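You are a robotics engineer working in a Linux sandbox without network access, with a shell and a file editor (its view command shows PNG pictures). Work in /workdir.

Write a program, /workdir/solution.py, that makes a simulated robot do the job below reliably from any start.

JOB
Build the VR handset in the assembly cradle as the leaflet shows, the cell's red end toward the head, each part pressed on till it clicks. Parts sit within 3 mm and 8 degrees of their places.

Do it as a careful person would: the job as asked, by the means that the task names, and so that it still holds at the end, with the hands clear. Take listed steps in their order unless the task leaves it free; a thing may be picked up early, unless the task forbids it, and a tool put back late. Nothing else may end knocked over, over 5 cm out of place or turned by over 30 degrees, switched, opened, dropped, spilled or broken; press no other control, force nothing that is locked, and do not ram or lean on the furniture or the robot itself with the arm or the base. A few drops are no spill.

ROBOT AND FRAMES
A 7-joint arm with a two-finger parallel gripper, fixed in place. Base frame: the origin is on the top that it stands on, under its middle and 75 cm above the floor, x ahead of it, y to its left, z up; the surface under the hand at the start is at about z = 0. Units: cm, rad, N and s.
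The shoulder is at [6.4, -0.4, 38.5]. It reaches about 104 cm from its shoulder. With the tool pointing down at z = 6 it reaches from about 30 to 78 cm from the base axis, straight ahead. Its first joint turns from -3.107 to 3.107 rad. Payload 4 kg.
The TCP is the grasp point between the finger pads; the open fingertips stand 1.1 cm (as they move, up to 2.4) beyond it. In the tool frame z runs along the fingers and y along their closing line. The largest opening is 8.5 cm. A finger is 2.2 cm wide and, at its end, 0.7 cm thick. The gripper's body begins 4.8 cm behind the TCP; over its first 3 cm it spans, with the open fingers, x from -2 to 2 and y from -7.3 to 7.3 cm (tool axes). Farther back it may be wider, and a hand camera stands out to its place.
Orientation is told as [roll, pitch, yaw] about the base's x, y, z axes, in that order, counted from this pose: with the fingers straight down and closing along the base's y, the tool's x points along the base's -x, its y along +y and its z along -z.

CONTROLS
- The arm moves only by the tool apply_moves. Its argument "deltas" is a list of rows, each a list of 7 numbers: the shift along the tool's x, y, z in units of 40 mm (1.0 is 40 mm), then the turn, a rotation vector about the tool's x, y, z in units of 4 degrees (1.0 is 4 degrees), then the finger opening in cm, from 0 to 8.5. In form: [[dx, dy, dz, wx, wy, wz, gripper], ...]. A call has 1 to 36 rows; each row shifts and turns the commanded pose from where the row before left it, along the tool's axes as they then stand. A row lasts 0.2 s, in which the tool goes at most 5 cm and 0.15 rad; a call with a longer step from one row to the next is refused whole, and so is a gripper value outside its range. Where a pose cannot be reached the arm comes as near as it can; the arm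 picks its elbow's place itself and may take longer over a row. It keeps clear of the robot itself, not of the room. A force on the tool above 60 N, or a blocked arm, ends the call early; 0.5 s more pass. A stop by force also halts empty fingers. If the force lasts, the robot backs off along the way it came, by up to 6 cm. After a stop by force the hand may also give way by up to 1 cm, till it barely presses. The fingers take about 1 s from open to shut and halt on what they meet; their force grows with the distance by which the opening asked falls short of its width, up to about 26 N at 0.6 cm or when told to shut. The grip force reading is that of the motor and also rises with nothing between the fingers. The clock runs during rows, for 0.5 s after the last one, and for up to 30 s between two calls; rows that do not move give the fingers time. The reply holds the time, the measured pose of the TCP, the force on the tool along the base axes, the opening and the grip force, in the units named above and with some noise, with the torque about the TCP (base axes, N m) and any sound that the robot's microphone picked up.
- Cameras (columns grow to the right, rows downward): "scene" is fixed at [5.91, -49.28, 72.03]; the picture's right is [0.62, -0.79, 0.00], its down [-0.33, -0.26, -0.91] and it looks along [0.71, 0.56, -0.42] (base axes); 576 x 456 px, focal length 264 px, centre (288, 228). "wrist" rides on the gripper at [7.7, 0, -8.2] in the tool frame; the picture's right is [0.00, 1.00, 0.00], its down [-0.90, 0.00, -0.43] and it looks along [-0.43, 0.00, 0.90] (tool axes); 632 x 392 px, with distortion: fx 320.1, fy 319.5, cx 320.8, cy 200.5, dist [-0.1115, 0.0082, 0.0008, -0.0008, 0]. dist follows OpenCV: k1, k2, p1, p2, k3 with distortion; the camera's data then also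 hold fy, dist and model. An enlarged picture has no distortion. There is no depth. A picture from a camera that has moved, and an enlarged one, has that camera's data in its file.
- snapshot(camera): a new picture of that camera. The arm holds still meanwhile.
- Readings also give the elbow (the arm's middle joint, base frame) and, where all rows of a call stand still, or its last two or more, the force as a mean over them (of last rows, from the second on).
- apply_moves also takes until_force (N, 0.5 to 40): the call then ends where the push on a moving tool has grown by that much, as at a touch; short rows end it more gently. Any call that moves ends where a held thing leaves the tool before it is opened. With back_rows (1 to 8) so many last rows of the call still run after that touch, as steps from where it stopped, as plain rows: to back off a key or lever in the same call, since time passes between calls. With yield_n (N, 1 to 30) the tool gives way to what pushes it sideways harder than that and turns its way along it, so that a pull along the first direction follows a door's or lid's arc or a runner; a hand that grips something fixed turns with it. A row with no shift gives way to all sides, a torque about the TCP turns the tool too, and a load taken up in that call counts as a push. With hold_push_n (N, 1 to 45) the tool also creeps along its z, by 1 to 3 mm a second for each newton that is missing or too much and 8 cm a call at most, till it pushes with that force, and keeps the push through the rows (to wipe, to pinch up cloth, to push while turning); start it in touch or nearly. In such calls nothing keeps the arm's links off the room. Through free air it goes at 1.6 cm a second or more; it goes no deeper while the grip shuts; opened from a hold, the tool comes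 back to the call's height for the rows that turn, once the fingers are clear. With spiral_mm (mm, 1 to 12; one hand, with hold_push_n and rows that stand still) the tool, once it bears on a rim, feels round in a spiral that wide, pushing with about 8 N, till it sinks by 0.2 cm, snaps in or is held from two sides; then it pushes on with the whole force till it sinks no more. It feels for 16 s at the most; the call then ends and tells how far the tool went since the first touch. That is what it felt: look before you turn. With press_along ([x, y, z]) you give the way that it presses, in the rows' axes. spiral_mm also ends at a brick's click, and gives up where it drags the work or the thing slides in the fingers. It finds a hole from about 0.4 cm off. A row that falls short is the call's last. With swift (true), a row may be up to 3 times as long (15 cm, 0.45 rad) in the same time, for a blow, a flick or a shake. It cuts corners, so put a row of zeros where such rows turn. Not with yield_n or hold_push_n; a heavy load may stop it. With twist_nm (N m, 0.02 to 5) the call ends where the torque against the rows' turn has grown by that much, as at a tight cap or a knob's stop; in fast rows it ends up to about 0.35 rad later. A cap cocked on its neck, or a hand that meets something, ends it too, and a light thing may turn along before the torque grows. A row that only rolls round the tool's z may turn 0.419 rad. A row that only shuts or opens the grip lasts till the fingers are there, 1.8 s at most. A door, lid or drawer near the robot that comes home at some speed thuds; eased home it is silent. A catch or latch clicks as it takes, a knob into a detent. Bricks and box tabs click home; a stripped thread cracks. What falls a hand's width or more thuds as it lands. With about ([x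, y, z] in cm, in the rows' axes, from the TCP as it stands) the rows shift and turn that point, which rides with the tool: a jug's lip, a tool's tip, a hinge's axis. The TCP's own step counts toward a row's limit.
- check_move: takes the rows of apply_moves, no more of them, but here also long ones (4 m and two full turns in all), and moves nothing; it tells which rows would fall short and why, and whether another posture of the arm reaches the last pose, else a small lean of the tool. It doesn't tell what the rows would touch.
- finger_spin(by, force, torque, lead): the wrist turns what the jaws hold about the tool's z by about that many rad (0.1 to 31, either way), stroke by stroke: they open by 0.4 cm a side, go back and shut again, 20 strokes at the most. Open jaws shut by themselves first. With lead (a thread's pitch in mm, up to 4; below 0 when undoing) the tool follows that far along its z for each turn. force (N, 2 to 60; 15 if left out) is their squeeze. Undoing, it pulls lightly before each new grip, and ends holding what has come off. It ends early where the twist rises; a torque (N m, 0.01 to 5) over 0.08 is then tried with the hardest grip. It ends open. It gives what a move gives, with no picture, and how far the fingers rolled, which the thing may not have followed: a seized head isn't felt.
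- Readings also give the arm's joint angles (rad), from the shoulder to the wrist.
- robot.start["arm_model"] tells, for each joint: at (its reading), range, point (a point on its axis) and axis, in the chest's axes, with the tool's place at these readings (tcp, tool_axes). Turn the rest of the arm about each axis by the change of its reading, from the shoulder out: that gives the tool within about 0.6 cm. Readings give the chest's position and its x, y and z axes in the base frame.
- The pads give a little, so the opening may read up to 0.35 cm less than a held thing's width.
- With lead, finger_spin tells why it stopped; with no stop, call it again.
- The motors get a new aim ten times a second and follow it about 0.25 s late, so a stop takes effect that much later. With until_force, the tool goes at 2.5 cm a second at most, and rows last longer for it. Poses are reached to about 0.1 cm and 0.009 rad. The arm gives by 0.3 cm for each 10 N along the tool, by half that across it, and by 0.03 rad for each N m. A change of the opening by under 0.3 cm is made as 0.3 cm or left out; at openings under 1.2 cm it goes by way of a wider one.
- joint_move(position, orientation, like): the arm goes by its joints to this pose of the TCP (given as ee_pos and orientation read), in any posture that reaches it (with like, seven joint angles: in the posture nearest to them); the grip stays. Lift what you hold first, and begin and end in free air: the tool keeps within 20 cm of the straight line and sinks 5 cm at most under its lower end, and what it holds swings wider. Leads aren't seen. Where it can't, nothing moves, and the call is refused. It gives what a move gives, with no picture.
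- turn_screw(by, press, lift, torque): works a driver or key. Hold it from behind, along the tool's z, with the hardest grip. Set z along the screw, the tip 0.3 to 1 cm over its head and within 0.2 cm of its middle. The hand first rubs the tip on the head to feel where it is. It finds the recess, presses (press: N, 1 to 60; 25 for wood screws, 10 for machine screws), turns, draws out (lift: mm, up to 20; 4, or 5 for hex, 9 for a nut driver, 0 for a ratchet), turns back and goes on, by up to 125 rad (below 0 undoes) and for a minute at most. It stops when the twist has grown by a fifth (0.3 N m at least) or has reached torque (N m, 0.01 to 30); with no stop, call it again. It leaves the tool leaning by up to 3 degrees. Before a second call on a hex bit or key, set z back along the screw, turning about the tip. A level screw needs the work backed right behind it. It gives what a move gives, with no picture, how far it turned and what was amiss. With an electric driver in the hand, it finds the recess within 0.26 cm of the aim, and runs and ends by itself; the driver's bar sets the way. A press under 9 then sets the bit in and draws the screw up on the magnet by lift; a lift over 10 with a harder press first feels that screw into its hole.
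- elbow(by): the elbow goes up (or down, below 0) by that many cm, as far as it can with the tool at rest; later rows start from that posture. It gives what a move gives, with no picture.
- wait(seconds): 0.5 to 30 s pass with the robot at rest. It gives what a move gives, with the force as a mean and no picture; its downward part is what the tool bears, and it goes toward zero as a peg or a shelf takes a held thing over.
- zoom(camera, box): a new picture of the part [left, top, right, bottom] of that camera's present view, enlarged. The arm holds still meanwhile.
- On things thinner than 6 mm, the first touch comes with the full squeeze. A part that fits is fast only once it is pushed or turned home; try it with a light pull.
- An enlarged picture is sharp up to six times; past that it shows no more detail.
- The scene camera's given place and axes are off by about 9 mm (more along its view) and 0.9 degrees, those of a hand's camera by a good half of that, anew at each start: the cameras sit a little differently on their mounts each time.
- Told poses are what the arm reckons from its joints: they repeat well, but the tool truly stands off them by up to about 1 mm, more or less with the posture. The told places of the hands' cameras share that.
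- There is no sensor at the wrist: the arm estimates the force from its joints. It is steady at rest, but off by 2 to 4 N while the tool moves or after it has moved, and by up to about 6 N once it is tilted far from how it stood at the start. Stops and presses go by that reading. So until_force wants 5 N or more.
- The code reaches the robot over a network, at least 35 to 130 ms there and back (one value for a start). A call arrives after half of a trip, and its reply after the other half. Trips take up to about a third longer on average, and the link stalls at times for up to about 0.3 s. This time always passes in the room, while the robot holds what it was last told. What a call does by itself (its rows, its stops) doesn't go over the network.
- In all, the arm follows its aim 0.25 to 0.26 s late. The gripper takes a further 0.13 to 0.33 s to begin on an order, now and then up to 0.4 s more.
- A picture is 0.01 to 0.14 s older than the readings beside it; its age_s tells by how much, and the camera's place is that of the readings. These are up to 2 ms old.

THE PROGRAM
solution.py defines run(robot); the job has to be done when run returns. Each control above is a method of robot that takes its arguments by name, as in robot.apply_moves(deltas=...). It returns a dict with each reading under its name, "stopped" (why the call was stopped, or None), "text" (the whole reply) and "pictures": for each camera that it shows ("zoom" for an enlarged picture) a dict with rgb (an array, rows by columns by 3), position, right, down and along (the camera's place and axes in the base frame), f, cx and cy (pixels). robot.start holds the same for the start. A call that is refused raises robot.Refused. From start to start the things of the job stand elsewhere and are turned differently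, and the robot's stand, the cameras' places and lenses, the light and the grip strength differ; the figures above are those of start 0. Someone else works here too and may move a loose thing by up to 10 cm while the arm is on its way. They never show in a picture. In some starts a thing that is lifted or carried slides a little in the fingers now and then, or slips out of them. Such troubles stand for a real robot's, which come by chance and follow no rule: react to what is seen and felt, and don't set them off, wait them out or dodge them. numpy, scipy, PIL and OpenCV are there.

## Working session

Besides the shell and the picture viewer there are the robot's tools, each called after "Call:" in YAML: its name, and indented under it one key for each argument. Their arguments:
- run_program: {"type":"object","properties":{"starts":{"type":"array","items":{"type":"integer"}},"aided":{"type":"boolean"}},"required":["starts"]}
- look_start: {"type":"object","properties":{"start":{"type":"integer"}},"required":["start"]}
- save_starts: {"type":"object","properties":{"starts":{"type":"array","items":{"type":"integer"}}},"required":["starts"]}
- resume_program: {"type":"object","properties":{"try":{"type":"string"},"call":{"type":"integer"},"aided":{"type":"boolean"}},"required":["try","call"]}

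Start 0 reads:
time: 0.0
ee_pos: [32.51, 32.55, 26.02]
orientation: [0.0, 0.0, 0.0]
wrist_force: [0.0, 0.0, 0.0]
torque: [0.0, 0.0, 0.0]
gripper_width: 8.51
gripper_force: 0.1
joint angles: [0.771, 0.438, -0.155, 1.817, 0.084, 0.894, 2.176]
elbow: [19.08, 12.0, 76.58]
chest position: [-0.01, 0.01, 38.48]
chest axes: [[1.0, 0.0, 0.0], [0.0, 1.0, 0.0], [0.0, 0.0, 1.0]]
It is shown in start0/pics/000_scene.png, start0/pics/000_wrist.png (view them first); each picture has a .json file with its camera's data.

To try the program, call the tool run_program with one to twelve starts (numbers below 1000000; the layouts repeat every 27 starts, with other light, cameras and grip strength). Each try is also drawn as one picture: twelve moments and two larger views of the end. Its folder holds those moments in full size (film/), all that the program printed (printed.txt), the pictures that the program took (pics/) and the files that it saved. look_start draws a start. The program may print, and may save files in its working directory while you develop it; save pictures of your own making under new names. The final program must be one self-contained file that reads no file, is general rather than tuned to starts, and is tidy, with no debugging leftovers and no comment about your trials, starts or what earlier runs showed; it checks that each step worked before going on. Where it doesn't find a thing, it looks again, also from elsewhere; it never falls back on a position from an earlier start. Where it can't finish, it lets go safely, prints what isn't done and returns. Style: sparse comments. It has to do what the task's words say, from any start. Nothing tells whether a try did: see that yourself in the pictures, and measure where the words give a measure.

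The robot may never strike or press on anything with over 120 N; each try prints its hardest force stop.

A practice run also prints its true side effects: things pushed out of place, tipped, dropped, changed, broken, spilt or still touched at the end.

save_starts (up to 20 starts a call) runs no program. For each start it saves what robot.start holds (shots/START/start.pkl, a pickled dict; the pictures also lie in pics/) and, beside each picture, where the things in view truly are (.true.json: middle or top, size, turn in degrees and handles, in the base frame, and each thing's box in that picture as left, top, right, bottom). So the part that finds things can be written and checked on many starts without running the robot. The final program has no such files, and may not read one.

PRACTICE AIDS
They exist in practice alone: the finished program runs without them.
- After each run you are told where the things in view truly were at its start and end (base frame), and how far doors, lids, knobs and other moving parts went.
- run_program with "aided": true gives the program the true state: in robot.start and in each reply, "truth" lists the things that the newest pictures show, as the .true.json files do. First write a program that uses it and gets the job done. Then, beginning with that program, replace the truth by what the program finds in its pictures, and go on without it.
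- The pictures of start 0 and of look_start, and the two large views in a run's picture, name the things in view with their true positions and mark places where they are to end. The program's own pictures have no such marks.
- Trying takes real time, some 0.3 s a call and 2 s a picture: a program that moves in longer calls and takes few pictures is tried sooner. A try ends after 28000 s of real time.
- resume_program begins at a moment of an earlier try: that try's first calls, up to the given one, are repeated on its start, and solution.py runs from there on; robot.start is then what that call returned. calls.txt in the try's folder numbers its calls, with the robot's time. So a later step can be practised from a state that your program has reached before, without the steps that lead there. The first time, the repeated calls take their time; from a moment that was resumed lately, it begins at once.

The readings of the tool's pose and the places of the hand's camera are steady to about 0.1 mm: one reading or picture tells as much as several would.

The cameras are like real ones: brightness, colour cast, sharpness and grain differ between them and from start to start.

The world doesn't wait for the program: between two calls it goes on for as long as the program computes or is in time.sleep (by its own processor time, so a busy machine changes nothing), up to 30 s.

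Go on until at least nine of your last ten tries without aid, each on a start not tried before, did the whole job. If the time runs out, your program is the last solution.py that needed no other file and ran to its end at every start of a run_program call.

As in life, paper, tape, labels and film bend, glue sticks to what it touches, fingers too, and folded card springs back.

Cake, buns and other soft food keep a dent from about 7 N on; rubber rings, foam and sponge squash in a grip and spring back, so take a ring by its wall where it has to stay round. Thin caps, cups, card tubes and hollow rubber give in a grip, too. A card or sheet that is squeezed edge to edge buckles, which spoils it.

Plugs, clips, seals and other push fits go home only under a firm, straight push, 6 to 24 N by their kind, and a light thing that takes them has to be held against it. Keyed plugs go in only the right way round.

```bash
cd /workdir; ls -laR . | head -50; cat start0/pics/*.json; nproc; free -g
```

```text
.:
total 16
drwxr-xr-x  4 agent agent 4096 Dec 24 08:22 .
drwxr-xr-x 22 root  root  4096 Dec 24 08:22 ..
drwxr-xr-x  2 agent agent 4096 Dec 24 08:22 pics
drwxr-xr-x  3 agent agent 4096 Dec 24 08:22 start0

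./pics:
total 8
drwxr-xr-x 2 agent agent 4096 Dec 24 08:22 .
drwxr-xr-x 4 agent agent 4096 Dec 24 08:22 ..

./start0:
total 12
drwxr-xr-x 3 agent agent 4096 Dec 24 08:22 .
drwxr-xr-x 4 agent agent 4096 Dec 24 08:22 ..
drwxr-xr-x 2 agent agent 4096 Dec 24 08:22 pics

./start0/pics:
total 756
drwxr-xr-x 2 agent agent   4096 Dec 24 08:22 .
drwxr-xr-x 3 agent agent   4096 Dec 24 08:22 ..
-rw-r--r-- 1 agent agent    194 Jan  1  1970 000_scene.json
-rw-r--r-- 1 agent agent 379743 Jan  1  1970 000_scene.png
-rw-r--r-- 1 agent agent    272 Jan  1  1970 000_wrist.json
-rw-r--r-- 1 agent agent 376233 Jan  1  1970 000_wrist.png
{"position": [5.91, -49.28, 72.03], "right": [0.6172, -0.7868, 0.0], "down": [-0.3344, -0.2623, -0.9052], "along": [0.7122, 0.5587, -0.425], "f": 263.5, "cx": 288.0, "cy": 228.0, "age_s": 0.132}{"position": [24.79, 32.49, 34.2], "right": [0.0021, 1.0, -0.0008], "down": [0.9034, -0.0016, 0.4288], "along": [0.4288, -0.0017, -0.9034], "f": 320.1, "cx": 320.8, "cy": 200.5, "fy": 319.5, "dist": [-0.1115, 0.0082, 0.0008, -0.0008, 0], "model": "radial", "age_s": 0.118}2
               total        used        free      shared  buff/cache   available
Mem:               3           0           3           0           0           3
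Swap:              0           0           0
```

View /workdir/start0/pics/000_scene.png

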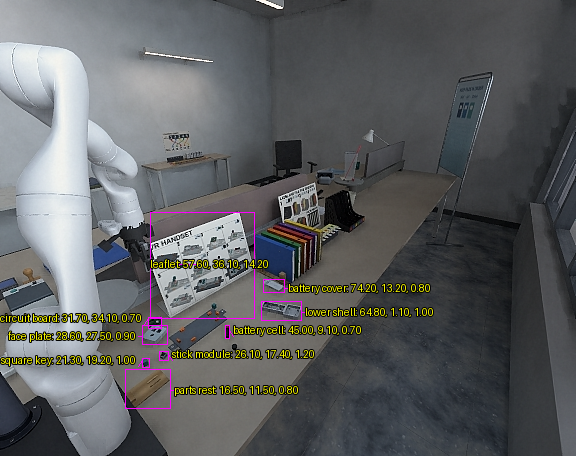

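View /workdir/start0/pics/000_wrist.png

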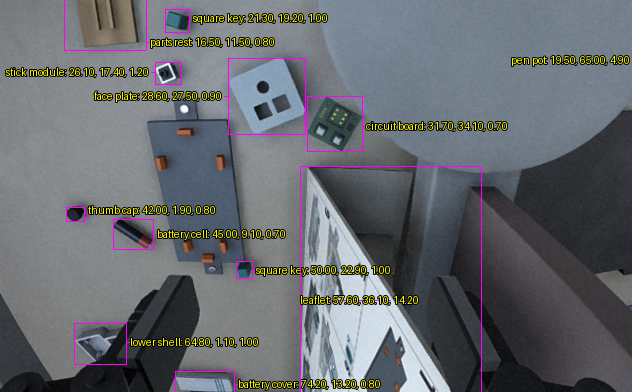

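Call:
save_starts:
  starts: [0,1,2,3,4,5,6,7,8,9,10,11,12,13]

```text
shots/0: start.pkl, pics/000_scene.true.json, pics/000_wrist.true.json
shots/1: start.pkl, pics/000_scene.true.json, pics/000_wrist.true.json
shots/2: start.pkl, pics/000_scene.true.json, pics/000_wrist.true.json
shots/3: start.pkl, pics/000_scene.true.json, pics/000_wrist.true.json
shots/4: start.pkl, pics/000_scene.true.json, pics/000_wrist.true.json
shots/5: start.pkl, pics/000_scene.true.json, pics/000_wrist.true.json
shots/6: start.pkl, pics/000_scene.true.json, pics/000_wrist.true.json
shots/7: start.pkl, pics/000_scene.true.json, pics/000_wrist.true.json
shots/8: start.pkl, pics/000_scene.true.json, pics/000_wrist.true.json
shots/9: start.pkl, pics/000_scene.true.json, pics/000_wrist.true.json
shots/10: start.pkl, pics/000_scene.true.json, pics/000_wrist.true.json
shots/11: start.pkl, pics/000_scene.true.json, pics/000_wrist.true.json
shots/12: start.pkl, pics/000_scene.true.json, pics/000_wrist.true.json
shots/13: start.pkl, pics/000_scene.true.json, pics/000_wrist.true.json
```

```bash
cd /workdir; ls -R shots | head -30; cat shots/0/pics/*.true.json; python3 -c "import cv2, scipy, numpy, sys; print(cv2.__version__, scipy.__version__, numpy.__version__, sys.version)"; pip list 2>/dev/null; which gcc g++ cc
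```

```text
shots:
0
1
10
11
12
13
2
3
4
5
6
7
8
9

shots/0:
pics
start.pkl

shots/0/pics:
000_scene.json
000_scene.png
000_scene.true.json
000_wrist.json
000_wrist.png
000_wrist.true.json

shots/1:
pics
{"time_s": 0.0, "things": [{"name": "lower shell", "centre": [64.8, 1.1, 1.0], "size": [15.1, 5.8, 2.0], "yaw": 111.0, "tilt": 0, "foot_top_z": [0.0, 2.1], "box": [261, 301, 301, 320]}, {"name": "circuit board", "centre": [31.7, 34.1, 0.7], "size": [4.3, 4.3, 1.3], "yaw": -29.0, "tilt": 0, "foot_top_z": [0.0, 1.3], "box": [148, 317, 161, 328]}, {"name": "stick module", "centre": [26.1, 17.4, 1.2], "size": [1.6, 1.6, 2.4], "yaw": 17.0, "tilt": 0, "foot_top_z": [0.0, 2.5], "box": [159, 351, 168, 360]}, {"name": "square key", "centre": [50.0, 22.9, 1.0], "size": [1.3, 1.3, 1.9], "yaw": 96.0, "tilt": 0, "foot_top_z": [0.0, 1.9]}, {"name": "square key", "centre": [21.3, 19.2, 1.0], "size": [1.3, 1.3, 1.9], "yaw": 159.0, "tilt": 0, "foot_top_z": [0.0, 1.9], "box": [142, 358, 149, 367]}, {"name": "face plate", "centre": [28.6, 27.5, 0.9], "size": [5.8, 5.8, 1.8], "yaw": 22.0, "tilt": 0, "foot_top_z": [0.0, 1.8], "box": [142, 325, 167, 344]}, {"name": "thumb cap", "centre": [42.0, 1.9, 0.8], "size": [1.8, 1.8, 1.5], "yaw": 65.0, "tilt": 0, "foot_top_z": [0.0, 1.5]}, {"name": "battery cell", "centre": [45.0, 9.1, 0.7], "size": [5.0, 1.4, 1.4], "yaw": -131.0, "tilt": 0, "foot_top_z": [0.0, 1.4], "box": [225, 325, 229, 338]}, {"name": "battery cover", "centre": [74.2, 13.2, 0.8], "size": [9.2, 3.6, 1.5], "yaw": 92.0, "tilt": 0, "foot_top_z": [0.0, 1.5], "box": [263, 279, 284, 292]}, {"name": "leaflet", "centre": [57.6, 36.1, 14.2], "size": [42.0, 11.8, 28.5], "yaw": -3.0, "tilt": 0, "foot_top_z": [0.0, 28.5], "box": [150, 212, 254, 318]}, {"name": "parts rest", "centre": [16.5, 11.5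, 0.8], "size": [13.0, 6.0, 1.5], "yaw": 0.0, "tilt": 0, "foot_top_z": [0.0, 1.5], "box": [125, 369, 170, 408]}, {"name": "pen pot", "centre": [19.5, 65.0, 4.9], "size": [8.0, 8.0, 9.8], "yaw": 180.0, "tilt": 0, "foot_top_z": [0.0, 9.8]}]}{"time_s": 0.0, "things": [{"name": "lower shell", "centre": [64.8, 1.1, 1.0], "size": [15.1, 5.8, 2.0], "yaw": 111.0, "tilt": 0, "foot_top_z": [0.0, 2.1], "box": [74, 323, 126, 364]}, {"name": "circuit board", "centre": [31.7, 34.1, 0.7], "size": [4.3, 4.3, 1.3], "yaw": -29.0, "tilt": 0, "foot_top_z": [0.0, 1.3], "box": [307, 96, 362, 151]}, {"name": "stick module", "centre": [26.1, 17.4, 1.2], "size": [1.6, 1.6, 2.4], "yaw": 17.0, "tilt": 0, "foot_top_z": [0.0, 2.5], "box": [155, 62, 181, 84]}, {"name": "square key", "centre": [50.0, 22.9, 1.0], "size": [1.3, 1.3, 1.9], "yaw": 96.0, "tilt": 0, "foot_top_z": [0.0, 1.9], "box": [236, 261, 252, 278]}, {"name": "square key", "centre": [21.3, 19.2, 1.0], "size": [1.3, 1.3, 1.9], "yaw": 159.0, "tilt": 0, "foot_top_z": [0.0, 1.9], "box": [165, 9, 189, 32]}, {"name": "face plate", "centre": [28.6, 27.5, 0.9], "size": [5.8, 5.8, 1.8], "yaw": 22.0, "tilt": 0, "foot_top_z": [0.0, 1.8], "box": [228, 58, 305, 134]}, {"name": "thumb cap", "centre": [42.0, 1.9, 0.8], "size": [1.8, 1.8, 1.5], "yaw": 65.0, "tilt": 0, "foot_top_z": [0.0, 1.5], "box": [66, 207, 84, 221]}, {"name": "battery cell", "centre": [45.0, 9.1, 0.7], "size": [5.0, 1.4, 1.4], "yaw": -131.0, "tilt": 0, "foot_top_z": [0.0, 1.4], "box": [113, 219, 153, 249]}, {"name": "battery cover", "centre": [74.2, 13.2, 0.8], "size": [9.2, 3.6, 1.5], "yaw": 92.0, "tilt": 0, "foot_top_z": [0.0, 1.5], "box": [175, 371, 234, 393]}, {"name": "leaflet", "centre": [57.6, 36.1, 14.2], "size": [42.0, 11.8, 28.5], "yaw": -3.0, "tilt": 0, "foot_top_z": [0.0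, 28.5], "box": [300, 166, 481, 440]}, {"name": "parts rest", "centre": [16.5, 11.5, 0.8], "size": [13.0, 6.0, 1.5], "yaw": 0.0, "tilt": 0, "foot_top_z": [0.0, 1.5], "box": [64, -29, 146, 50]}, {"name": "pen pot", "centre": [19.5, 65.0, 4.9], "size": [8.0, 8.0, 9.8], "yaw": 180.0, "tilt": 0, "foot_top_z": [0.0, 9.8], "box": [650, 52, 658, 66]}]}4.12.0 1.16.1 2.3.5 3.13.15 (main, Aug  5 2026, 12:25:43) [GCC 15.3.0]which: no gcc in (/usr/local/sbin:/usr/local/bin:/usr/sbin:/usr/bin:/sbin:/bin)
which: no g++ in (/usr/local/sbin:/usr/local/bin:/usr/sbin:/usr/bin:/sbin:/bin)
which: no cc in (/usr/local/sbin:/usr/local/bin:/usr/sbin:/usr/bin:/sbin:/bin)
```

Call:
save_starts:
  starts: [14,15,16,17,18,19,20,21,22,23,24,25,26]

```text
shots/14: start.pkl, pics/000_scene.true.json, pics/000_wrist.true.json
shots/15: start.pkl, pics/000_scene.true.json, pics/000_wrist.true.json
shots/16: start.pkl, pics/000_scene.true.json, pics/000_wrist.true.json
shots/17: start.pkl, pics/000_scene.true.json, pics/000_wrist.true.json
shots/18: start.pkl, pics/000_scene.true.json, pics/000_wrist.true.json
shots/19: start.pkl, pics/000_scene.true.json, pics/000_wrist.true.json
shots/20: start.pkl, pics/000_scene.true.json, pics/000_wrist.true.json
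shots/21: start.pkl, pics/000_scene.true.json, pics/000_wrist.true.json
shots/22: start.pkl, pics/000_scene.true.json, pics/000_wrist.true.json
shots/23: start.pkl, pics/000_scene.true.json, pics/000_wrist.true.json
shots/24: start.pkl, pics/000_scene.true.json, pics/000_wrist.true.json
shots/25: start.pkl, pics/000_scene.true.json, pics/000_wrist.true.json
shots/26: start.pkl, pics/000_scene.true.json, pics/000_wrist.true.json
```

```bash
cd /workdir; python3 -c "
import pickle,json
d=pickle.load(open('shots/0/start.pkl','rb'))
for k,v in d.items():
    if k!='pictures': print(k,':',v)
for c,p in d['pictures'].items(): print(c,{k:v for k,v in p.items() if k!='rgb'})
for s in range(27):
    d=pickle.load(open(f'shots/{s}/start.pkl','rb'))
    t=json.load(open(f'shots/{s}/pics/000_scene.true.json'))
    print(s,d['ee_pos'],d['orientation'],d['pictures']['scene']['position'],d['pictures']['scene']['f'],d['pictures']['wrist']['f'],d['pictures']['wrist']['rgb'].shape)
    print('   ','; '.join(f\"{x['name']} {x['centre']} {x['yaw']:.0f}\"+(f\" tilt{x['tilt']}\" if x['tilt'] else '') for x in t['things']))
"
```

```text
stopped : None
text : time: 0.0
ee_pos: [32.51, 32.55, 26.02]
orientation: [0.0, 0.0, 0.0]
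wrist_force: [0.0, 0.0, 0.0]
torque: [0.0, 0.0, 0.0]
gripper_width: 8.51
gripper_force: 0.1
joint angles: [0.771, 0.438, -0.155, 1.817, 0.084, 0.894, 2.176]
elbow: [19.08, 12.0, 76.58]
chest position: [-0.01, 0.01, 38.48]
chest axes: [[1.0, 0.0, 0.0], [0.0, 1.0, 0.0], [0.0, 0.0, 1.0]]
time : 0.0
ee_pos : [32.51, 32.55, 26.02]
orientation : [0.0, 0.0, 0.0]
wrist_force : [0.0, 0.0, 0.0]
torque : [0.0, 0.0, 0.0]
gripper_width : 8.51
gripper_force : 0.1
joint angles : [0.771, 0.438, -0.155, 1.817, 0.084, 0.894, 2.176]
elbow : [19.08, 12.0, 76.58]
chest position : [-0.01, 0.01, 38.48]
chest axes : [[1.0, 0.0, 0.0], [0.0, 1.0, 0.0], [0.0, 0.0, 1.0]]
arm_model : {'at': [0.77109, 0.43773, -0.15516, 1.81706, 0.0836, 0.89291, 2.17695], 'range': [[-3.05433, 3.05433], [-2.19911, 2.19911], [-3.05433, 3.05433], [0.03491, 2.53073], [-3.05433, 3.05433], [-2.04204, 2.04204], [-3.05433, 3.05433]], 'point': [[6.0, 0.0, -12.83], [6.37, -0.39, 0.0], [13.22, 5.37, 19.06], [19.11, 11.98, 38.15], [27.85, 25.71, 25.12], [32.54, 32.5, 18.48], [32.52, 32.52, 1.74]], 'axis': [[0.0, 0.0, 1.0], [-0.6969, 0.7172, 0.0], [-0.304, -0.2955, -0.9057], [-0.7889, 0.611, 0.0655], [-0.4437, -0.6402, 0.6271], [-0.8216, 0.57, 0.0005], [0.0003, -0.0005, 1.0]], 'slides': [False, False, False, False, False, False, False], 'tcp': [32.52, 32.53, -12.47], 'tool_axes': [[-1.0, 0.0003, 0.0003], [0.0003, 1.0, 0.0005], [-0.0003, 0.0005, -1.0]]}
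scene {'position': array([  5.91, -49.28,  72.03]), 'right': array([ 0.6172, -0.7868,  0.    ]), 'down': array([-0.3344, -0.2623, -0.9052]), 'along': array([ 0.7122,  0.5587, -0.425 ]), 'f': 263.5, 'cx': 288.0, 'cy': 228.0, 'age_s': 0.132}
wrist {'position': array([24.79, 32.49, 34.2 ]), 'right': array([ 2.1e-03,  1.0e+00, -8.0e-04]), 'down': array([ 0.9034, -0.0016,  0.4288]), 'along': array([ 0.4288, -0.0017, -0.9034]), 'f': 320.1, 'cx': 320.8, 'cy': 200.5, 'fy': 319.5, 'dist': array([-0.1115,  0.0082,  0.0008, -0.0008,  0.    ]), 'model': 'radial', 'age_s': 0.118}
0 [32.51, 32.55, 26.02] [0.0, 0.0, 0.0] [  5.91 -49.28  72.03] 263.5 320.1 (392, 632, 3)
    lower shell [64.8, 1.1, 1.0] 111; circuit board [31.7, 34.1, 0.7] -29; stick module [26.1, 17.4, 1.2] 17; square key [50.0, 22.9, 1.0] 96; square key [21.3, 19.2, 1.0] 159; face plate [28.6, 27.5, 0.9] 22; thumb cap [42.0, 1.9, 0.8] 65; battery cell [45.0, 9.1, 0.7] -131; battery cover [74.2, 13.2, 0.8] 92; leaflet [57.6, 36.1, 14.2] -3; parts rest [16.5, 11.5, 0.8] 0; pen pot [19.5, 65.0, 4.9] 180
1 [45.1, 8.79, 34.8] [0.0, 0.0, -0.002] [ 21.92 -63.82  56.08] 243.0 320.1 (392, 632, 3)
    lower shell [78.1, 16.9, 1.0] 23; circuit board [50.2, 5.6, 0.7] 43; square key [41.5, -2.3, 1.0] 15; square key [34.0, -5.1, 1.0] 19; face plate [52.4, -5.8, 0.9] 24; thumb cap [53.8, 20.3, 0.8] -36; battery cell [41.5, 5.0, 0.7] -31; battery cover [71.0, -3.8, 0.8] 160; leaflet [67.6, 30.6, 14.2] 1; parts rest [26.5, 6.5, 0.8] 0
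2 [53.46, -9.89, 28.32] [0.0, -0.002, 0.0] [22.59 49.48 55.57] 216.0 320.1 (392, 632, 3)
    lower shell [53.1, -2.3, 1.0] -5; circuit board [39.6, 17.1, 1.0] -56 tilt7; stick module [24.5, 27.0, 1.2] 8; square key [23.0, 23.2, 1.0] -101; square key [27.0, 33.1, 1.0] -150; face plate [25.5, 3.7, 0.9] -41; thumb cap [36.7, -0.9, 0.8] 49; battery cell [12.0, 30.6, 0.7] 5; battery cover [66.1, 20.8, 0.8] -93
3 [25.43, 35.8, 23.98] [0.0, 0.0, -0.002] [  5.67 -49.21  55.83] 275.3 320.1 (392, 632, 3)
    lower shell [64.6, 12.1, 1.0] 99; circuit board [40.1, 11.8, 0.7] -89; stick module [16.5, 28.8, 1.2] 40; square key [21.3, 33.2, 1.0] -135; square key [34.2, 32.7, 1.0] 85; face plate [31.7, 7.9, 0.9] -11; thumb cap [55.1, 15.9, 0.8] 170; battery cell [32.3, 39.2, 0.7] 131; battery cover [63.3, 29.2, 0.8] -107; parts rest [21.5, 21.5, 0.8] 0; leaflet [59.2, 46.1, 14.2] 1; pen pot [24.5, 75.0, 4.9] 180
4 [25.59, 38.21, 24.63] [0.0, 0.0, -0.002] [  5.   -63.98  56.09] 253.8 320.1 (392, 632, 3)Traceback (most recent call last):
  File "<string>", line 11, in <module>
    print('   ','; '.join(f"{x['name']} {x['centre']} {x['yaw']:.0f}"+(f" tilt{x['tilt']}" if x['tilt'] else '') for x in t['things']))
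                ~~~~~~~~~^^^^^^^^^^^^^^^^^^^^^^^^^^^^^^^^^^^^^^^^^^^^^^^^^^^^^^^^^^^^^^^^^^^^^^^^^^^^^^^^^^^^^^^^^^^^^^^^^^^^^^^^^^^^^
  File "<string>", line 11, in <genexpr>
    print('   ','; '.join(f"{x['name']} {x['centre']} {x['yaw']:.0f}"+(f" tilt{x['tilt']}" if x['tilt'] else '') for x in t['things']))
                                                       ~^^^^^^^
KeyError: 'yaw'
```

```bash
cd /workdir; python3 -c "
import pickle,json
for s in range(27):
    d=pickle.load(open(f'shots/{s}/start.pkl','rb'))
    t=json.load(open(f'shots/{s}/pics/000_scene.true.json'))
    print(s,d['ee_pos'],d['orientation'],d['pictures']['scene']['position'],d['pictures']['scene']['f'],d['pictures']['wrist']['f'],d['pictures']['wrist']['position']-d['ee_pos'], d['chest position'])
    print('   ','; '.join(f\"{x['name'].split()[-1]} {x.get('centre')} {x.get('yaw')}\"+(f\" tilt{x['tilt']}\" if x.get('tilt') else '') for x in t['things']))
"; cat shots/4/pics/000_scene.true.json
```

```text
0 [32.51, 32.55, 26.02] [0.0, 0.0, 0.0] [  5.91 -49.28  72.03] 263.5 320.1 [-7.72 -0.06  8.18] [-0.01, 0.01, 38.48]
    shell [64.8, 1.1, 1.0] 111.0; board [31.7, 34.1, 0.7] -29.0; module [26.1, 17.4, 1.2] 17.0; key [50.0, 22.9, 1.0] 96.0; key [21.3, 19.2, 1.0] 159.0; plate [28.6, 27.5, 0.9] 22.0; cap [42.0, 1.9, 0.8] 65.0; cell [45.0, 9.1, 0.7] -131.0; cover [74.2, 13.2, 0.8] 92.0; leaflet [57.6, 36.1, 14.2] -3.0; rest [16.5, 11.5, 0.8] 0.0; pot [19.5, 65.0, 4.9] 180.0
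1 [45.1, 8.79, 34.8] [0.0, 0.0, -0.002] [ 21.92 -63.82  56.08] 243.0 320.1 [-7.7   0.07  8.16] [0.02, -0.0, 38.47]
    shell [78.1, 16.9, 1.0] 23.0; board [50.2, 5.6, 0.7] 43.0; key [41.5, -2.3, 1.0] 15.0; key [34.0, -5.1, 1.0] 19.0; plate [52.4, -5.8, 0.9] 24.0; cap [53.8, 20.3, 0.8] -36.0; cell [41.5, 5.0, 0.7] -31.0; cover [71.0, -3.8, 0.8] 160.0; leaflet [67.6, 30.6, 14.2] 1.0; rest [26.5, 6.5, 0.8] 0.0
2 [53.46, -9.89, 28.32] [0.0, -0.002, 0.0] [22.59 49.48 55.57] 216.0 320.1 [-7.66  0.06  8.16] [0.01, 0.02, 38.48]
    shell [53.1, -2.3, 1.0] -5.0; board [39.6, 17.1, 1.0] -56.0 tilt7; module [24.5, 27.0, 1.2] 8.0; key [23.0, 23.2, 1.0] -101.0; key [27.0, 33.1, 1.0] -150.0; plate [25.5, 3.7, 0.9] -41.0; cap [36.7, -0.9, 0.8] 49.0; cell [12.0, 30.6, 0.7] 5.0; cover [66.1, 20.8, 0.8] -93.0
3 [25.43, 35.8, 23.98] [0.0, 0.0, -0.002] [  5.67 -49.21  55.83] 275.3 320.1 [-7.64  0.    8.16] [0.01, -0.01, 38.48]
    shell [64.6, 12.1, 1.0] 99.0; board [40.1, 11.8, 0.7] -89.0; module [16.5, 28.8, 1.2] 40.0; key [21.3, 33.2, 1.0] -135.0; key [34.2, 32.7, 1.0] 85.0; plate [31.7, 7.9, 0.9] -11.0; cap [55.1, 15.9, 0.8] 170.0; cell [32.3, 39.2, 0.7] 131.0; cover [63.3, 29.2, 0.8] -107.0; rest [21.5, 21.5, 0.8] 0.0; leaflet [59.2, 46.1, 14.2] 1.0; pot [24.5, 75.0, 4.9] 180.0
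4 [25.59, 38.21, 24.63] [0.0, 0.0, -0.002] [  5.   -63.98  56.09] 253.8 320.1 [-7.69 -0.04  8.18] [0.02, 0.0, 38.48]
    shell [54.8, 3.3, 1.0] -54.0; board [19.9, 30.8, 1.6] 149.0 tilt27; module [36.2, 31.6, 1.2] 103.0; key [28.4, 32.0, 1.0] -85.0; plate [25.8, 14.4, 0.9] -113.0; cell [37.4, 13.8, 0.7] -36.0; cover [58.4, 25.7, 0.8] -161.0; leaflet [52.7, 41.0, 14.2] -2.0; rest [11.5, 16.5, 0.8] 0.0; pot [14.5, 70.0, 4.9] 180.0; plug [-5.5, 56.5, 3.2] 180.0; flap [35.3, 75.0, 1.0] None
5 [54.11, -5.23, 34.66] [0.001, -0.002, -0.004] [ 5.85 49.69 71.67] 289.1 320.1 [-7.68 -0.03  8.17] [0.0, -0.01, 38.47]
    shell [66.5, 4.9, 1.0] 152.0; board [53.5, 12.2, 1.0] 40.0 tilt7; module [36.8, 10.7, 1.2] 152.0; key [41.8, 12.0, 1.0] -26.0; key [28.4, 21.6, 1.0] -104.0; plate [66.9, 21.8, 0.9] 92.0; cap [48.6, -3.1, 0.8] 156.0; cell [49.4, 4.8, 0.7] -166.0; cover [81.4, 12.8, 0.8] -47.0
6 [41.64, 14.17, 25.26] [0.0, 0.0, 0.0] [21.93 64.18 55.6 ] 222.3 320.1 [-7.64 -0.05  8.19] [0.01, -0.02, 38.47]
    shell [48.3, -27.0, 1.0] -41.0; board [28.2, 26.7, 0.7] -122.0; module [47.0, 5.8, 1.2] 153.0; key [29.5, 16.0, 1.0] -156.0; key [9.3, 27.1, 1.0] -151.0; plate [24.0, -10.3, 0.9] 175.0; cap [36.8, -10.9, 0.8] 119.0; cell [25.3, 18.8, 0.7] 42.0; cover [53.3, -14.5, 0.8] -122.0; leaflet [62.1, 3.7, 14.2] -44.0; rest [16.3, 14.1, 0.8] -45.0; pen [55.0, 49.8, 6.4] 135.0 tilt32; pot [56.2, 49.9, 4.9] 135.0; pen [56.7, 51.5, 6.4] 135.0 tilt31
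7 [53.65, 8.85, 26.21] [0.0, -0.001, -0.002] [22.23 49.24 55.57] 236.3 320.1 [-7.74  0.03  8.17] [-0.0, 0.0, 38.47]
    shell [69.4, 15.3, 1.0] -114.0; board [23.6, 12.3, 1.6] 154.0; module [30.7, 18.7, 1.2] 50.0; key [47.6, 35.4, 1.0] 119.0; key [35.2, 33.2, 1.0] -84.0; plate [57.9, 34.9, 0.9] -83.0; cap [72.8, 28.9, 0.8] 108.0; cell [9.3, 35.9, 0.7] -173.0; cover [44.6, 12.8, 0.8] 100.0; leaflet [62.2, 46.4, 14.2] -1.0; binder [86.5, 28.5, 9.2] 0.0 tilt90; rest [20.8, 14.8, 0.8] -34.0
8 [22.68, 50.09, 26.45] [0.0, 0.002, 0.0] [39.45 64.47 71.55] 227.4 320.1 [-7.74  0.01  8.19] [0.01, -0.01, 38.5]
    shell [69.3, 10.6, 1.0] 178.0; board [43.1, 22.2, 1.0] 131.0 tilt7; module [52.9, 23.1, 1.2] -42.0; key [35.4, 10.4, 1.0] -18.0; key [33.9, 19.2, 1.0] -138.0; plate [21.9, 33.1, 0.9] 48.0; cap [49.8, 17.9, 0.8] -70.0; cell [30.4, 26.4, 1.0] 85.0 tilt13; cover [61.8, 31.9, 0.8] -163.0; pen [18.7, 74.1, 6.4] -180.0 tilt32; pen [18.7, 76.5, 6.4] 180.0 tilt31; pot [19.5, 75.0, 4.9] 180.0; plug [-0.5, 61.5, 3.2] 180.0; leaflet [54.0, 46.2, 14.2] -2.0; cord [0.9, 71.1, 1.6] None; rest [16.5, 21.5, 0.8] 0.0
9 [51.83, 16.31, 33.65] [0.0, 0.0, 0.0] [ 22.73 -64.09  56.08] 250.9 320.1 [-7.74 -0.03  8.18] [-0.0, 0.01, 38.48]
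    shell [65.0, 18.2, 1.0] 35.0; board [36.9, 31.2, 0.7] 83.0; module [13.7, 36.5, 1.2] -85.0; key [23.9, 34.2, 1.0] -126.0; key [34.6, 36.8, 1.0] -8.0; plate [39.7, 6.1, 0.9] -8.0; cap [45.0, 31.8, 0.8] 170.0; cell [44.7, 23.6, 1.3] -3.0; cover [60.5, 2.0, 0.8] -145.0; leaflet [62.0, 40.8, 14.2] 0.0; binder [86.5, 23.5, 9.2] 0.0 tilt90
10 [19.82, -41.46, 25.45] [0.002, 0.0, 0.0] [22.22 63.79 72.23] 239.5 320.1 [-7.66 -0.05  8.21] [0.01, 0.01, 38.47]
    shell [18.3, -21.7, 1.0] -104.0; board [54.7, -22.4, 1.0] 58.0 tilt9; module [46.4, -34.5, 1.2] 51.0; key [48.6, -5.9, 1.0] -99.0; plate [54.1, -14.5, 0.9] -95.0; cell [63.8, -30.7, 0.7] 131.0; cover [42.8, -19.2, 0.8] -119.0; leaflet [34.3, -44.3, 14.4] 180.0 tilt1; binder [3.5, -28.5, 9.2] 180.0 tilt90; binder [-5.3, -28.5, 9.2] 180.0 tilt90; binder [-9.7, -28.5, 9.2] 180.0 tilt90; sorter [-7.5, -28.5, 2.5] 180.0; binder [-14.1, -28.5, 9.2] 180.0 tilt90; binder [-18.5, -28.5, 9.2] 180.0 tilt90
11 [47.12, 14.14, 30.01] [0.0, 0.0, 0.0] [  5.69 -64.46  71.64] 275.0 320.1 [-7.58  0.03  7.98] [-0.01, -0.0, 38.49]
    shell [35.9, -39.1, 1.0] 10.0; board [35.1, 6.9, 0.7] -157.0; module [53.8, -15.1, 1.2] -151.0; key [40.8, 3.3, 1.0] -54.0; key [45.9, -8.3, 1.0] 162.0; plate [30.0, -14.4, 1.0] 56.0 tilt2; cap [20.9, -18.4, 0.8] 126.0; cell [31.9, -24.5, 0.7] 43.0; cover [56.5, -30.6, 0.8] -143.0; pen [58.5, 32.2, 6.4] 135.0 tilt32; pen [60.3, 33.8, 6.4] 135.0 tilt31; pot [59.8, 32.2, 4.9] 135.0; plug [36.1, 36.8, 3.2] 135.0; leaflet [63.9, -11.9, 14.2] -44.0; cord [43.8, 42.5, 1.6] None; lid [57.6, 48.4, 8.3] None
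12 [52.55, -13.85, 29.78] [0.0, -0.001, 0.0] [22.55 49.45 71.56] 271.3 320.1 [-7.64 -0.03  8.18] [-0.02, 0.01, 38.48]
    shell [69.3, 15.0, 1.0] 124.0; board [44.0, 28.4, 1.3] -172.0; module [22.2, 28.8, 1.2] 162.0; key [43.7, 33.8, 1.0] 106.0; key [28.7, 29.0, 1.0] -178.0; plate [54.9, 15.8, 0.9] -146.0; cap [75.4, 28.2, 0.8] -69.0; cell [36.1, 22.5, 1.1] -94.0 tilt9; cover [59.2, 30.5, 0.8] 153.0
13 [19.11, 47.82, 29.97] [0.0, 0.0, 0.0] [ 40.49 -63.87  72.24] 240.1 320.1 [-7.66  0.02  8.18] [0.0, -0.01, 38.46]
    shell [62.9, 25.1, 1.0] -35.0; board [27.9, 13.9, 0.7] -27.0; module [29.0, 32.9, 1.2] 65.0; key [30.5, 21.6, 1.0] -102.0; key [37.2, 19.8, 1.0] 66.0; plate [13.6, 37.1, 0.9] 132.0; cell [36.2, 13.9, 0.7] 173.0; cover [48.3, 22.7, 0.8] -144.0 tilt4; pen [18.7, 74.1, 6.4] -180.0 tilt32; plug [-0.5, 61.5, 3.2] 180.0; leaflet [48.8, 44.2, 14.2] 0.0; pen [18.7, 76.5, 6.4] 180.0 tilt31; pot [19.5, 75.0, 4.9] 180.0; rest [16.5, 21.5, 0.8] 0.0; cord [0.9, 71.1, 1.6] None; plug [-11.5, 61.5, 3.2] 180.0
14 [47.12, -27.67, 34.84] [0.0, 0.0, 0.0] [ 22.   -64.39  71.45] 250.5 320.1 [-7.73  0.02  8.17] [0.0, 0.01, 38.46]
    shell [48.9, -46.3, 1.0] 155.0; board [18.8, -21.2, 2.1] -117.0 tilt3; module [37.1, -20.7, 1.2] 135.0; key [29.0, 12.2, 1.0] 100.0; key [30.4, -1.9, 1.0] -104.0; plate [17.6, -18.2, 0.9] -11.0; cap [32.5, -6.5, 0.8] 153.0; cell [36.0, -12.2, 1.0] 158.0 tilt16; cover [57.9, -33.9, 0.8] 126.0; leaflet [64.9, -18.0, 14.2] -51.0; binder [74.2, -48.1, 9.2] -45.0 tilt90
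15 [29.89, 45.37, 26.38] [0.0, 0.0, -0.002] [ 22.52 -49.09  55.85] 286.2 320.1 [-7.69 -0.04  8.17] [-0.01, -0.0, 38.47]
    shell [71.1, 0.9, 1.0] 88.0; board [34.7, 16.1, 1.2] 145.0 tilt10; module [26.2, 19.1, 1.2] -2.0; key [27.3, 0.5, 1.0] 73.0; key [37.4, 2.8, 1.0] 24.0; plate [30.7, 25.6, 0.9] 124.0; cell [43.3, 4.6, 0.7] -63.0; cover [71.6, 19.1, 0.8] 155.0; pen [23.6, 64.1, 6.4] -180.0 tilt32; pen [23.7, 66.5, 6.4] 180.0 tilt31; pot [24.5, 65.0, 4.9] 180.0; plug [4.5, 51.5, 3.2] 180.0; leaflet [62.0, 35.8, 14.2] 0.0; cord [5.9, 61.1, 1.6] None; flap [45.3, 70.0, 1.0] None; lid [11.5, 74.9, 8.3] None
16 [8.06, 45.21, 30.08] [0.0, 0.0, 0.002] [39.68 49.63 71.4 ] 256.5 320.1 [-7.75  0.03  8.19] [-0.02, -0.01, 38.5]
    shell [67.2, 19.9, 1.0] -148.0; board [33.3, 28.7, 1.1] 63.0 tilt11; module [37.5, 38.2, 1.2] -27.0; key [37.7, 20.1, 1.0] 16.0; key [13.5, 30.3, 1.0] 63.0; plate [33.6, 4.3, 0.9] 98.0; cap [27.0, 32.0, 0.8] 96.0; cell [44.7, 17.1, 0.7] -105.0; cover [67.4, 33.3, 0.8] -14.0; plug [4.5, 61.5, 3.2] -180.0; plug [-6.5, 61.5, 3.2] -180.0; cord [5.9, 71.1, 1.6] None; cord [-6.3, 69.4, 1.9] None; rest [21.5, 21.5, 0.8] 0.0; pen [23.6, 74.1, 6.4] -180.0 tilt32; pen [23.7, 76.5, 6.4] 180.0 tilt31
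17 [49.21, -23.08, 31.8] [0.0, 0.0, 0.0] [ 5.98 49.8  71.79] 199.5 320.1 [-7.72  0.03  8.17] [0.01, 0.02, 38.48]
    shell [67.9, 4.6, 1.0] 173.0; board [27.4, 22.7, 0.7] -155.0; module [38.2, 16.6, 1.2] -24.0; key [21.1, 35.4, 1.0] 119.0; key [14.9, 23.0, 1.0] -76.0; plate [53.2, 11.1, 0.9] -108.0; cap [47.0, 16.4, 0.8] 179.0; cell [39.6, -2.9, 0.7] -41.0; cover [66.9, 16.0, 0.8] 28.0
18 [43.04, -20.2, 26.6] [0.0, 0.0, 0.0] [ 22.1  -49.2   55.59] 243.8 320.1 [-7.68  0.06  8.18] [-0.02, 0.01, 38.48]
    shell [43.5, -24.2, 1.0] -105.0; board [41.5, 6.1, 1.0] 92.0 tilt11; module [33.7, 5.3, 1.2] -158.0; key [47.7, 13.1, 1.0] -7.0; plate [28.5, -7.3, 0.9] -119.0; cap [57.1, -31.4, 0.8] 178.0; cell [28.8, 15.8, 0.7] 14.0; cover [68.7, -28.9, 0.8] 57.0; leaflet [69.2, -3.2, 14.2] -44.0; binder [74.2, -33.9, 9.2] -45.0 tilt90; binder [77.4, -37.1, 9.2] -45.0 tilt90; rest [23.3, 7.1, 0.8] -45.0
19 [42.04, 16.64, 25.92] [0.0, 0.0, 0.0] [22.19 49.26 55.55] 249.5 320.1 [-7.65  0.01  8.16] [0.01, 0.02, 38.47]
    shell [55.9, 8.2, 1.0] -110.0; board [23.4, 13.3, 0.7] -51.0; module [29.1, 30.0, 1.2] -19.0; key [-3.4, 33.3, 1.0] 93.0; key [22.0, 35.6, 1.0] -134.0; plate [35.6, 4.8, 0.9] 145.0; cap [50.3, 29.9, 0.8] 6.0; cell [32.1, 15.2, 0.7] -117.0; cover [49.4, 19.9, 0.8] -177.0; leaflet [50.9, 40.5, 14.2] 0.0; binder [76.5, 23.5, 9.2] 0.0 tilt90; rest [11.5, 16.5, 0.8] 0.0; binder [80.9, 23.5, 9.2] 0.0 tilt90
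20 [38.92, 37.94, 34.07] [0.001, 0.0, -0.002] [  6.06 -49.33  56.32] 247.0 320.1 [-7.74 -0.05  8.19] [0.01, 0.0, 38.47]
    shell [65.0, 33.4, 1.0] 6.0; board [34.0, 35.6, 0.7] -114.0; module [50.1, 18.8, 1.2] 9.0; key [28.5, 38.5, 1.0] 9.0; key [34.8, 13.0, 1.0] 116.0; plate [48.1, 9.7, 0.9] -138.0; cap [66.1, 23.3, 0.8] 39.0; cell [31.9, 31.5, 0.7] -36.0 tilt45; cover [63.3, 10.2, 0.8] 142.0; leaflet [61.7, 45.9, 14.2] 1.0; rest [21.5, 26.4, 0.8] 37.0
21 [54.26, -1.55, 30.46] [0.0, 0.0, 0.0] [22.55 49.55 71.51] 237.7 320.1 [-7.64  0.04  8.19] [0.02, -0.0, 38.47]
    shell [69.6, 14.9, 1.0] 6.0; board [53.8, 8.0, 0.7] 152.0; module [17.3, 20.5, 1.2] 2.0; key [23.2, 31.8, 1.0] -150.0; key [42.7, 4.4, 1.0] -29.0; plate [45.8, 11.1, 0.9] 10.0; cap [43.8, 29.1, 0.8] -20.0; cell [35.6, 4.1, 0.7] -37.0; cover [72.5, 28.2, 0.8] -72.0
22 [47.73, 26.0, 32.34] [0.0, 0.0, -0.002] [ 40.16 -63.81  56.15] 255.2 320.1 [-7.74  0.06  8.21] [0.01, -0.01, 38.46]
    shell [71.0, 0.2, 1.0] -127.0; board [47.7, 19.5, 1.3] -53.0; key [31.6, 14.6, 1.0] 12.0; key [31.8, 26.6, 1.0] 174.0; plate [56.2, 7.4, 0.9] -38.0; cap [40.0, 8.1, 0.8] -41.0; cell [36.9, 5.9, 0.7] -179.0 tilt11; cover [67.7, 15.0, 0.8] -107.0; leaflet [54.6, 36.3, 14.2] -5.0
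23 [47.24, 25.86, 34.81] [0.002, 0.0, -0.002] [ 40.16 -63.77  56.27] 265.8 320.1 [-7.65 -0.04  8.18] [-0.03, -0.0, 38.48]
    shell [60.4, 3.8, 1.0] -13.0; board [39.3, 27.6, 1.0] -2.0 tilt9; module [36.7, 12.0, 1.2] -65.0; key [51.4, 13.9, 1.0] 163.0; key [48.8, 10.1, 1.0] 124.0; plate [69.9, 19.8, 0.9] -178.0; cap [58.3, 17.6, 0.8] -125.0; cell [18.3, 25.6, 0.7] 41.0; cover [78.7, 23.5, 0.8] 87.0; leaflet [64.5, 41.1, 14.2] 2.0; rest [26.5, 16.5, 0.8] 0.0
24 [52.36, 14.63, 30.15] [0.002, 0.0, 0.0] [ 40.24 -48.92  55.9 ] 285.4 320.1 [-7.6   0.01  8.1 ] [0.01, 0.0, 38.47]
    shell [63.2, 9.4, 1.0] 14.0; board [55.3, 24.9, 1.8] 126.0 tilt24; module [37.0, 38.5, 1.2] -44.0; key [44.1, 9.5, 1.0] -28.0; key [39.2, 24.1, 1.0] 175.0; plate [46.6, 19.0, 0.9] 9.0; cap [74.7, 10.5, 0.8] 4.0; cell [25.7, 39.1, 0.7] 143.0; cover [66.6, 21.5, 0.8] 19.0; leaflet [64.2, 42.8, 14.2] -4.0; rest [26.5, 21.5, 0.8] 0.0
25 [43.86, 32.17, 31.98] [0.002, 0.0, -0.004] [22.59 49.55 55.54] 269.0 320.1 [-7.75  0.    8.19] [0.01, -0.01, 38.48]
    shell [59.9, 26.6, 1.0] 104.0; board [34.0, 17.5, 2.1] -95.0 tilt2; module [41.8, 22.5, 1.2] 97.0; key [16.6, 32.1, 1.0] 12.0; key [35.5, 36.4, 1.0] 147.0; plate [32.5, 17.1, 0.9] 159.0; cap [52.1, 18.2, 0.8] -3.0; cell [30.0, 4.2, 0.7] 112.0; cover [47.1, 6.3, 0.8] 45.0; leaflet [45.3, 45.5, 14.2] 2.0; rest [16.5, 21.5, 0.8] 0.0; binder [81.5, 28.5, 9.2] 0.0 tilt90
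26 [35.68, 32.03, 26.79] [0.0, 0.0, 0.001] [ 22.36 -63.99  55.87] 250.2 320.1 [-7.65  0.05  8.21] [-0.01, 0.0, 38.48]
    shell [65.7, -3.6, 1.0] 133.0; board [14.9, 27.5, 0.7] 84.0; module [32.7, 27.1, 1.2] -160.0; key [36.1, 21.7, 1.0] 55.0; key [47.3, 10.9, 1.0] 88.0; plate [72.4, 17.2, 0.9] 34.0; cap [25.9, 18.2, 0.8] 42.0; cell [43.0, 17.2, 1.3] -135.0; cover [81.2, -0.4, 0.8] -121.0; leaflet [62.0, 37.2, 14.2] 0.0; rest [26.5, 11.5, 0.8] 0.0; pen [28.6, 64.1, 6.4] -180.0 tilt32; plug [9.5, 51.5, 3.2] -180.0; pen [28.7, 66.5, 6.4] 180.0 tilt31; pot [29.5, 65.0, 4.9] 180.0
{"time_s": 0.0, "things": [{"name": "lower shell", "centre": [54.8, 3.3, 1.0], "size": [15.1, 5.8, 2.0], "yaw": -54.0, "tilt": 0, "foot_top_z": [0.0, 2.1], "box": [409, 226, 459, 256]}, {"name": "circuit board", "centre": [19.9, 30.8, 1.6], "size": [4.3, 4.3, 1.3], "yaw": 149.0, "tilt": 27, "foot_top_z": [0.0, 3.1]}, {"name": "stick module", "centre": [36.2, 31.6, 1.2], "size": [1.6, 1.6, 2.4], "yaw": 103.0, "tilt": 0, "foot_top_z": [0.0, 2.5]}, {"name": "square key", "centre": [28.4, 32.0, 1.0], "size": [1.3, 1.3, 1.9], "yaw": -85.0, "tilt": 0, "foot_top_z": [0.0, 1.9]}, {"name": "face plate", "centre": [25.8, 14.4, 0.9], "size": [5.8, 5.8, 1.8], "yaw": -113.0, "tilt": 0, "foot_top_z": [0.0, 1.8], "box": [334, 214, 353, 228]}, {"name": "battery cell", "centre": [37.4, 13.8, 0.7], "size": [5.0, 1.4, 1.4], "yaw": -36.0, "tilt": 0, "foot_top_z": [0.0, 1.4], "box": [368, 219, 382, 227]}, {"name": "battery cover", "centre": [58.4, 25.7, 0.8], "size": [9.2, 3.6, 1.5], "yaw": -161.0, "tilt": 0, "foot_top_z": [0.0, 1.5], "box": [406, 201, 430, 211]}, {"name": "leaflet", "centre": [52.7, 41.0, 14.2], "size": [42.0, 11.8, 28.5], "yaw": -2.0, "tilt": 0, "foot_top_z": [0.0, 28.5], "box": [344, 124, 461, 197]},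 {"name": "parts rest", "centre": [11.5, 16.5, 0.8], "size": [13.0, 6.0, 1.5], "yaw": 0.0, "tilt": 0, "foot_top_z": [0.0, 1.5], "box": [310, 215, 323, 225]}, {"name": "pen pot", "centre": [14.5, 70.0, 4.9], "size": [8.0, 8.0, 9.8], "yaw": 180.0, "tilt": 0, "foot_top_z": [0.0, 9.8]}, {"name": "label printer plug", "centre": [-5.5, 56.5, 3.2], "size": [3.6, 4.0, 4.3], "yaw": 180.0, "tilt": 0, "foot_top_z": [1.0, 5.3], "box": [265, 163, 271, 171]}, {"name": "right black folder cover flap", "centre": [35.3, 75.0, 1.0], "handles": [[24.1, 73.4, 0.4]], "moves": "turns", "axis": [-0.14, 0.99, 0.0], "pivot": [47.2, 76.6, 1.8], "now": -0.0, "shut_open": [0.0, 180.0], "box": [328, 149, 341, 157]}]}
```

```bash
cd /workdir; mkdir -p view; python3 -c "
import pickle,numpy as np,cv2
for cam in ['scene','wrist']:
  for g in range(3):
    ims=[]
    for s in range(g*9,g*9+9):
        d=pickle.load(open(f'shots/{s}/start.pkl','rb'))
        im=cv2.resize(d['pictures'][cam]['rgb'][:,:,::-1].copy(),(576,456) if cam=='scene' else (632,392))
        cv2.putText(im,str(s),(5,25),0,0.8,(0,255,255),2)
        ims.append(im)
    cv2.imwrite(f'view/{cam}{g}.png',np.vstack([np.hstack(ims[i*3:i*3+3]) for i in range(3)]))
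"
```

```text
(no output)
```

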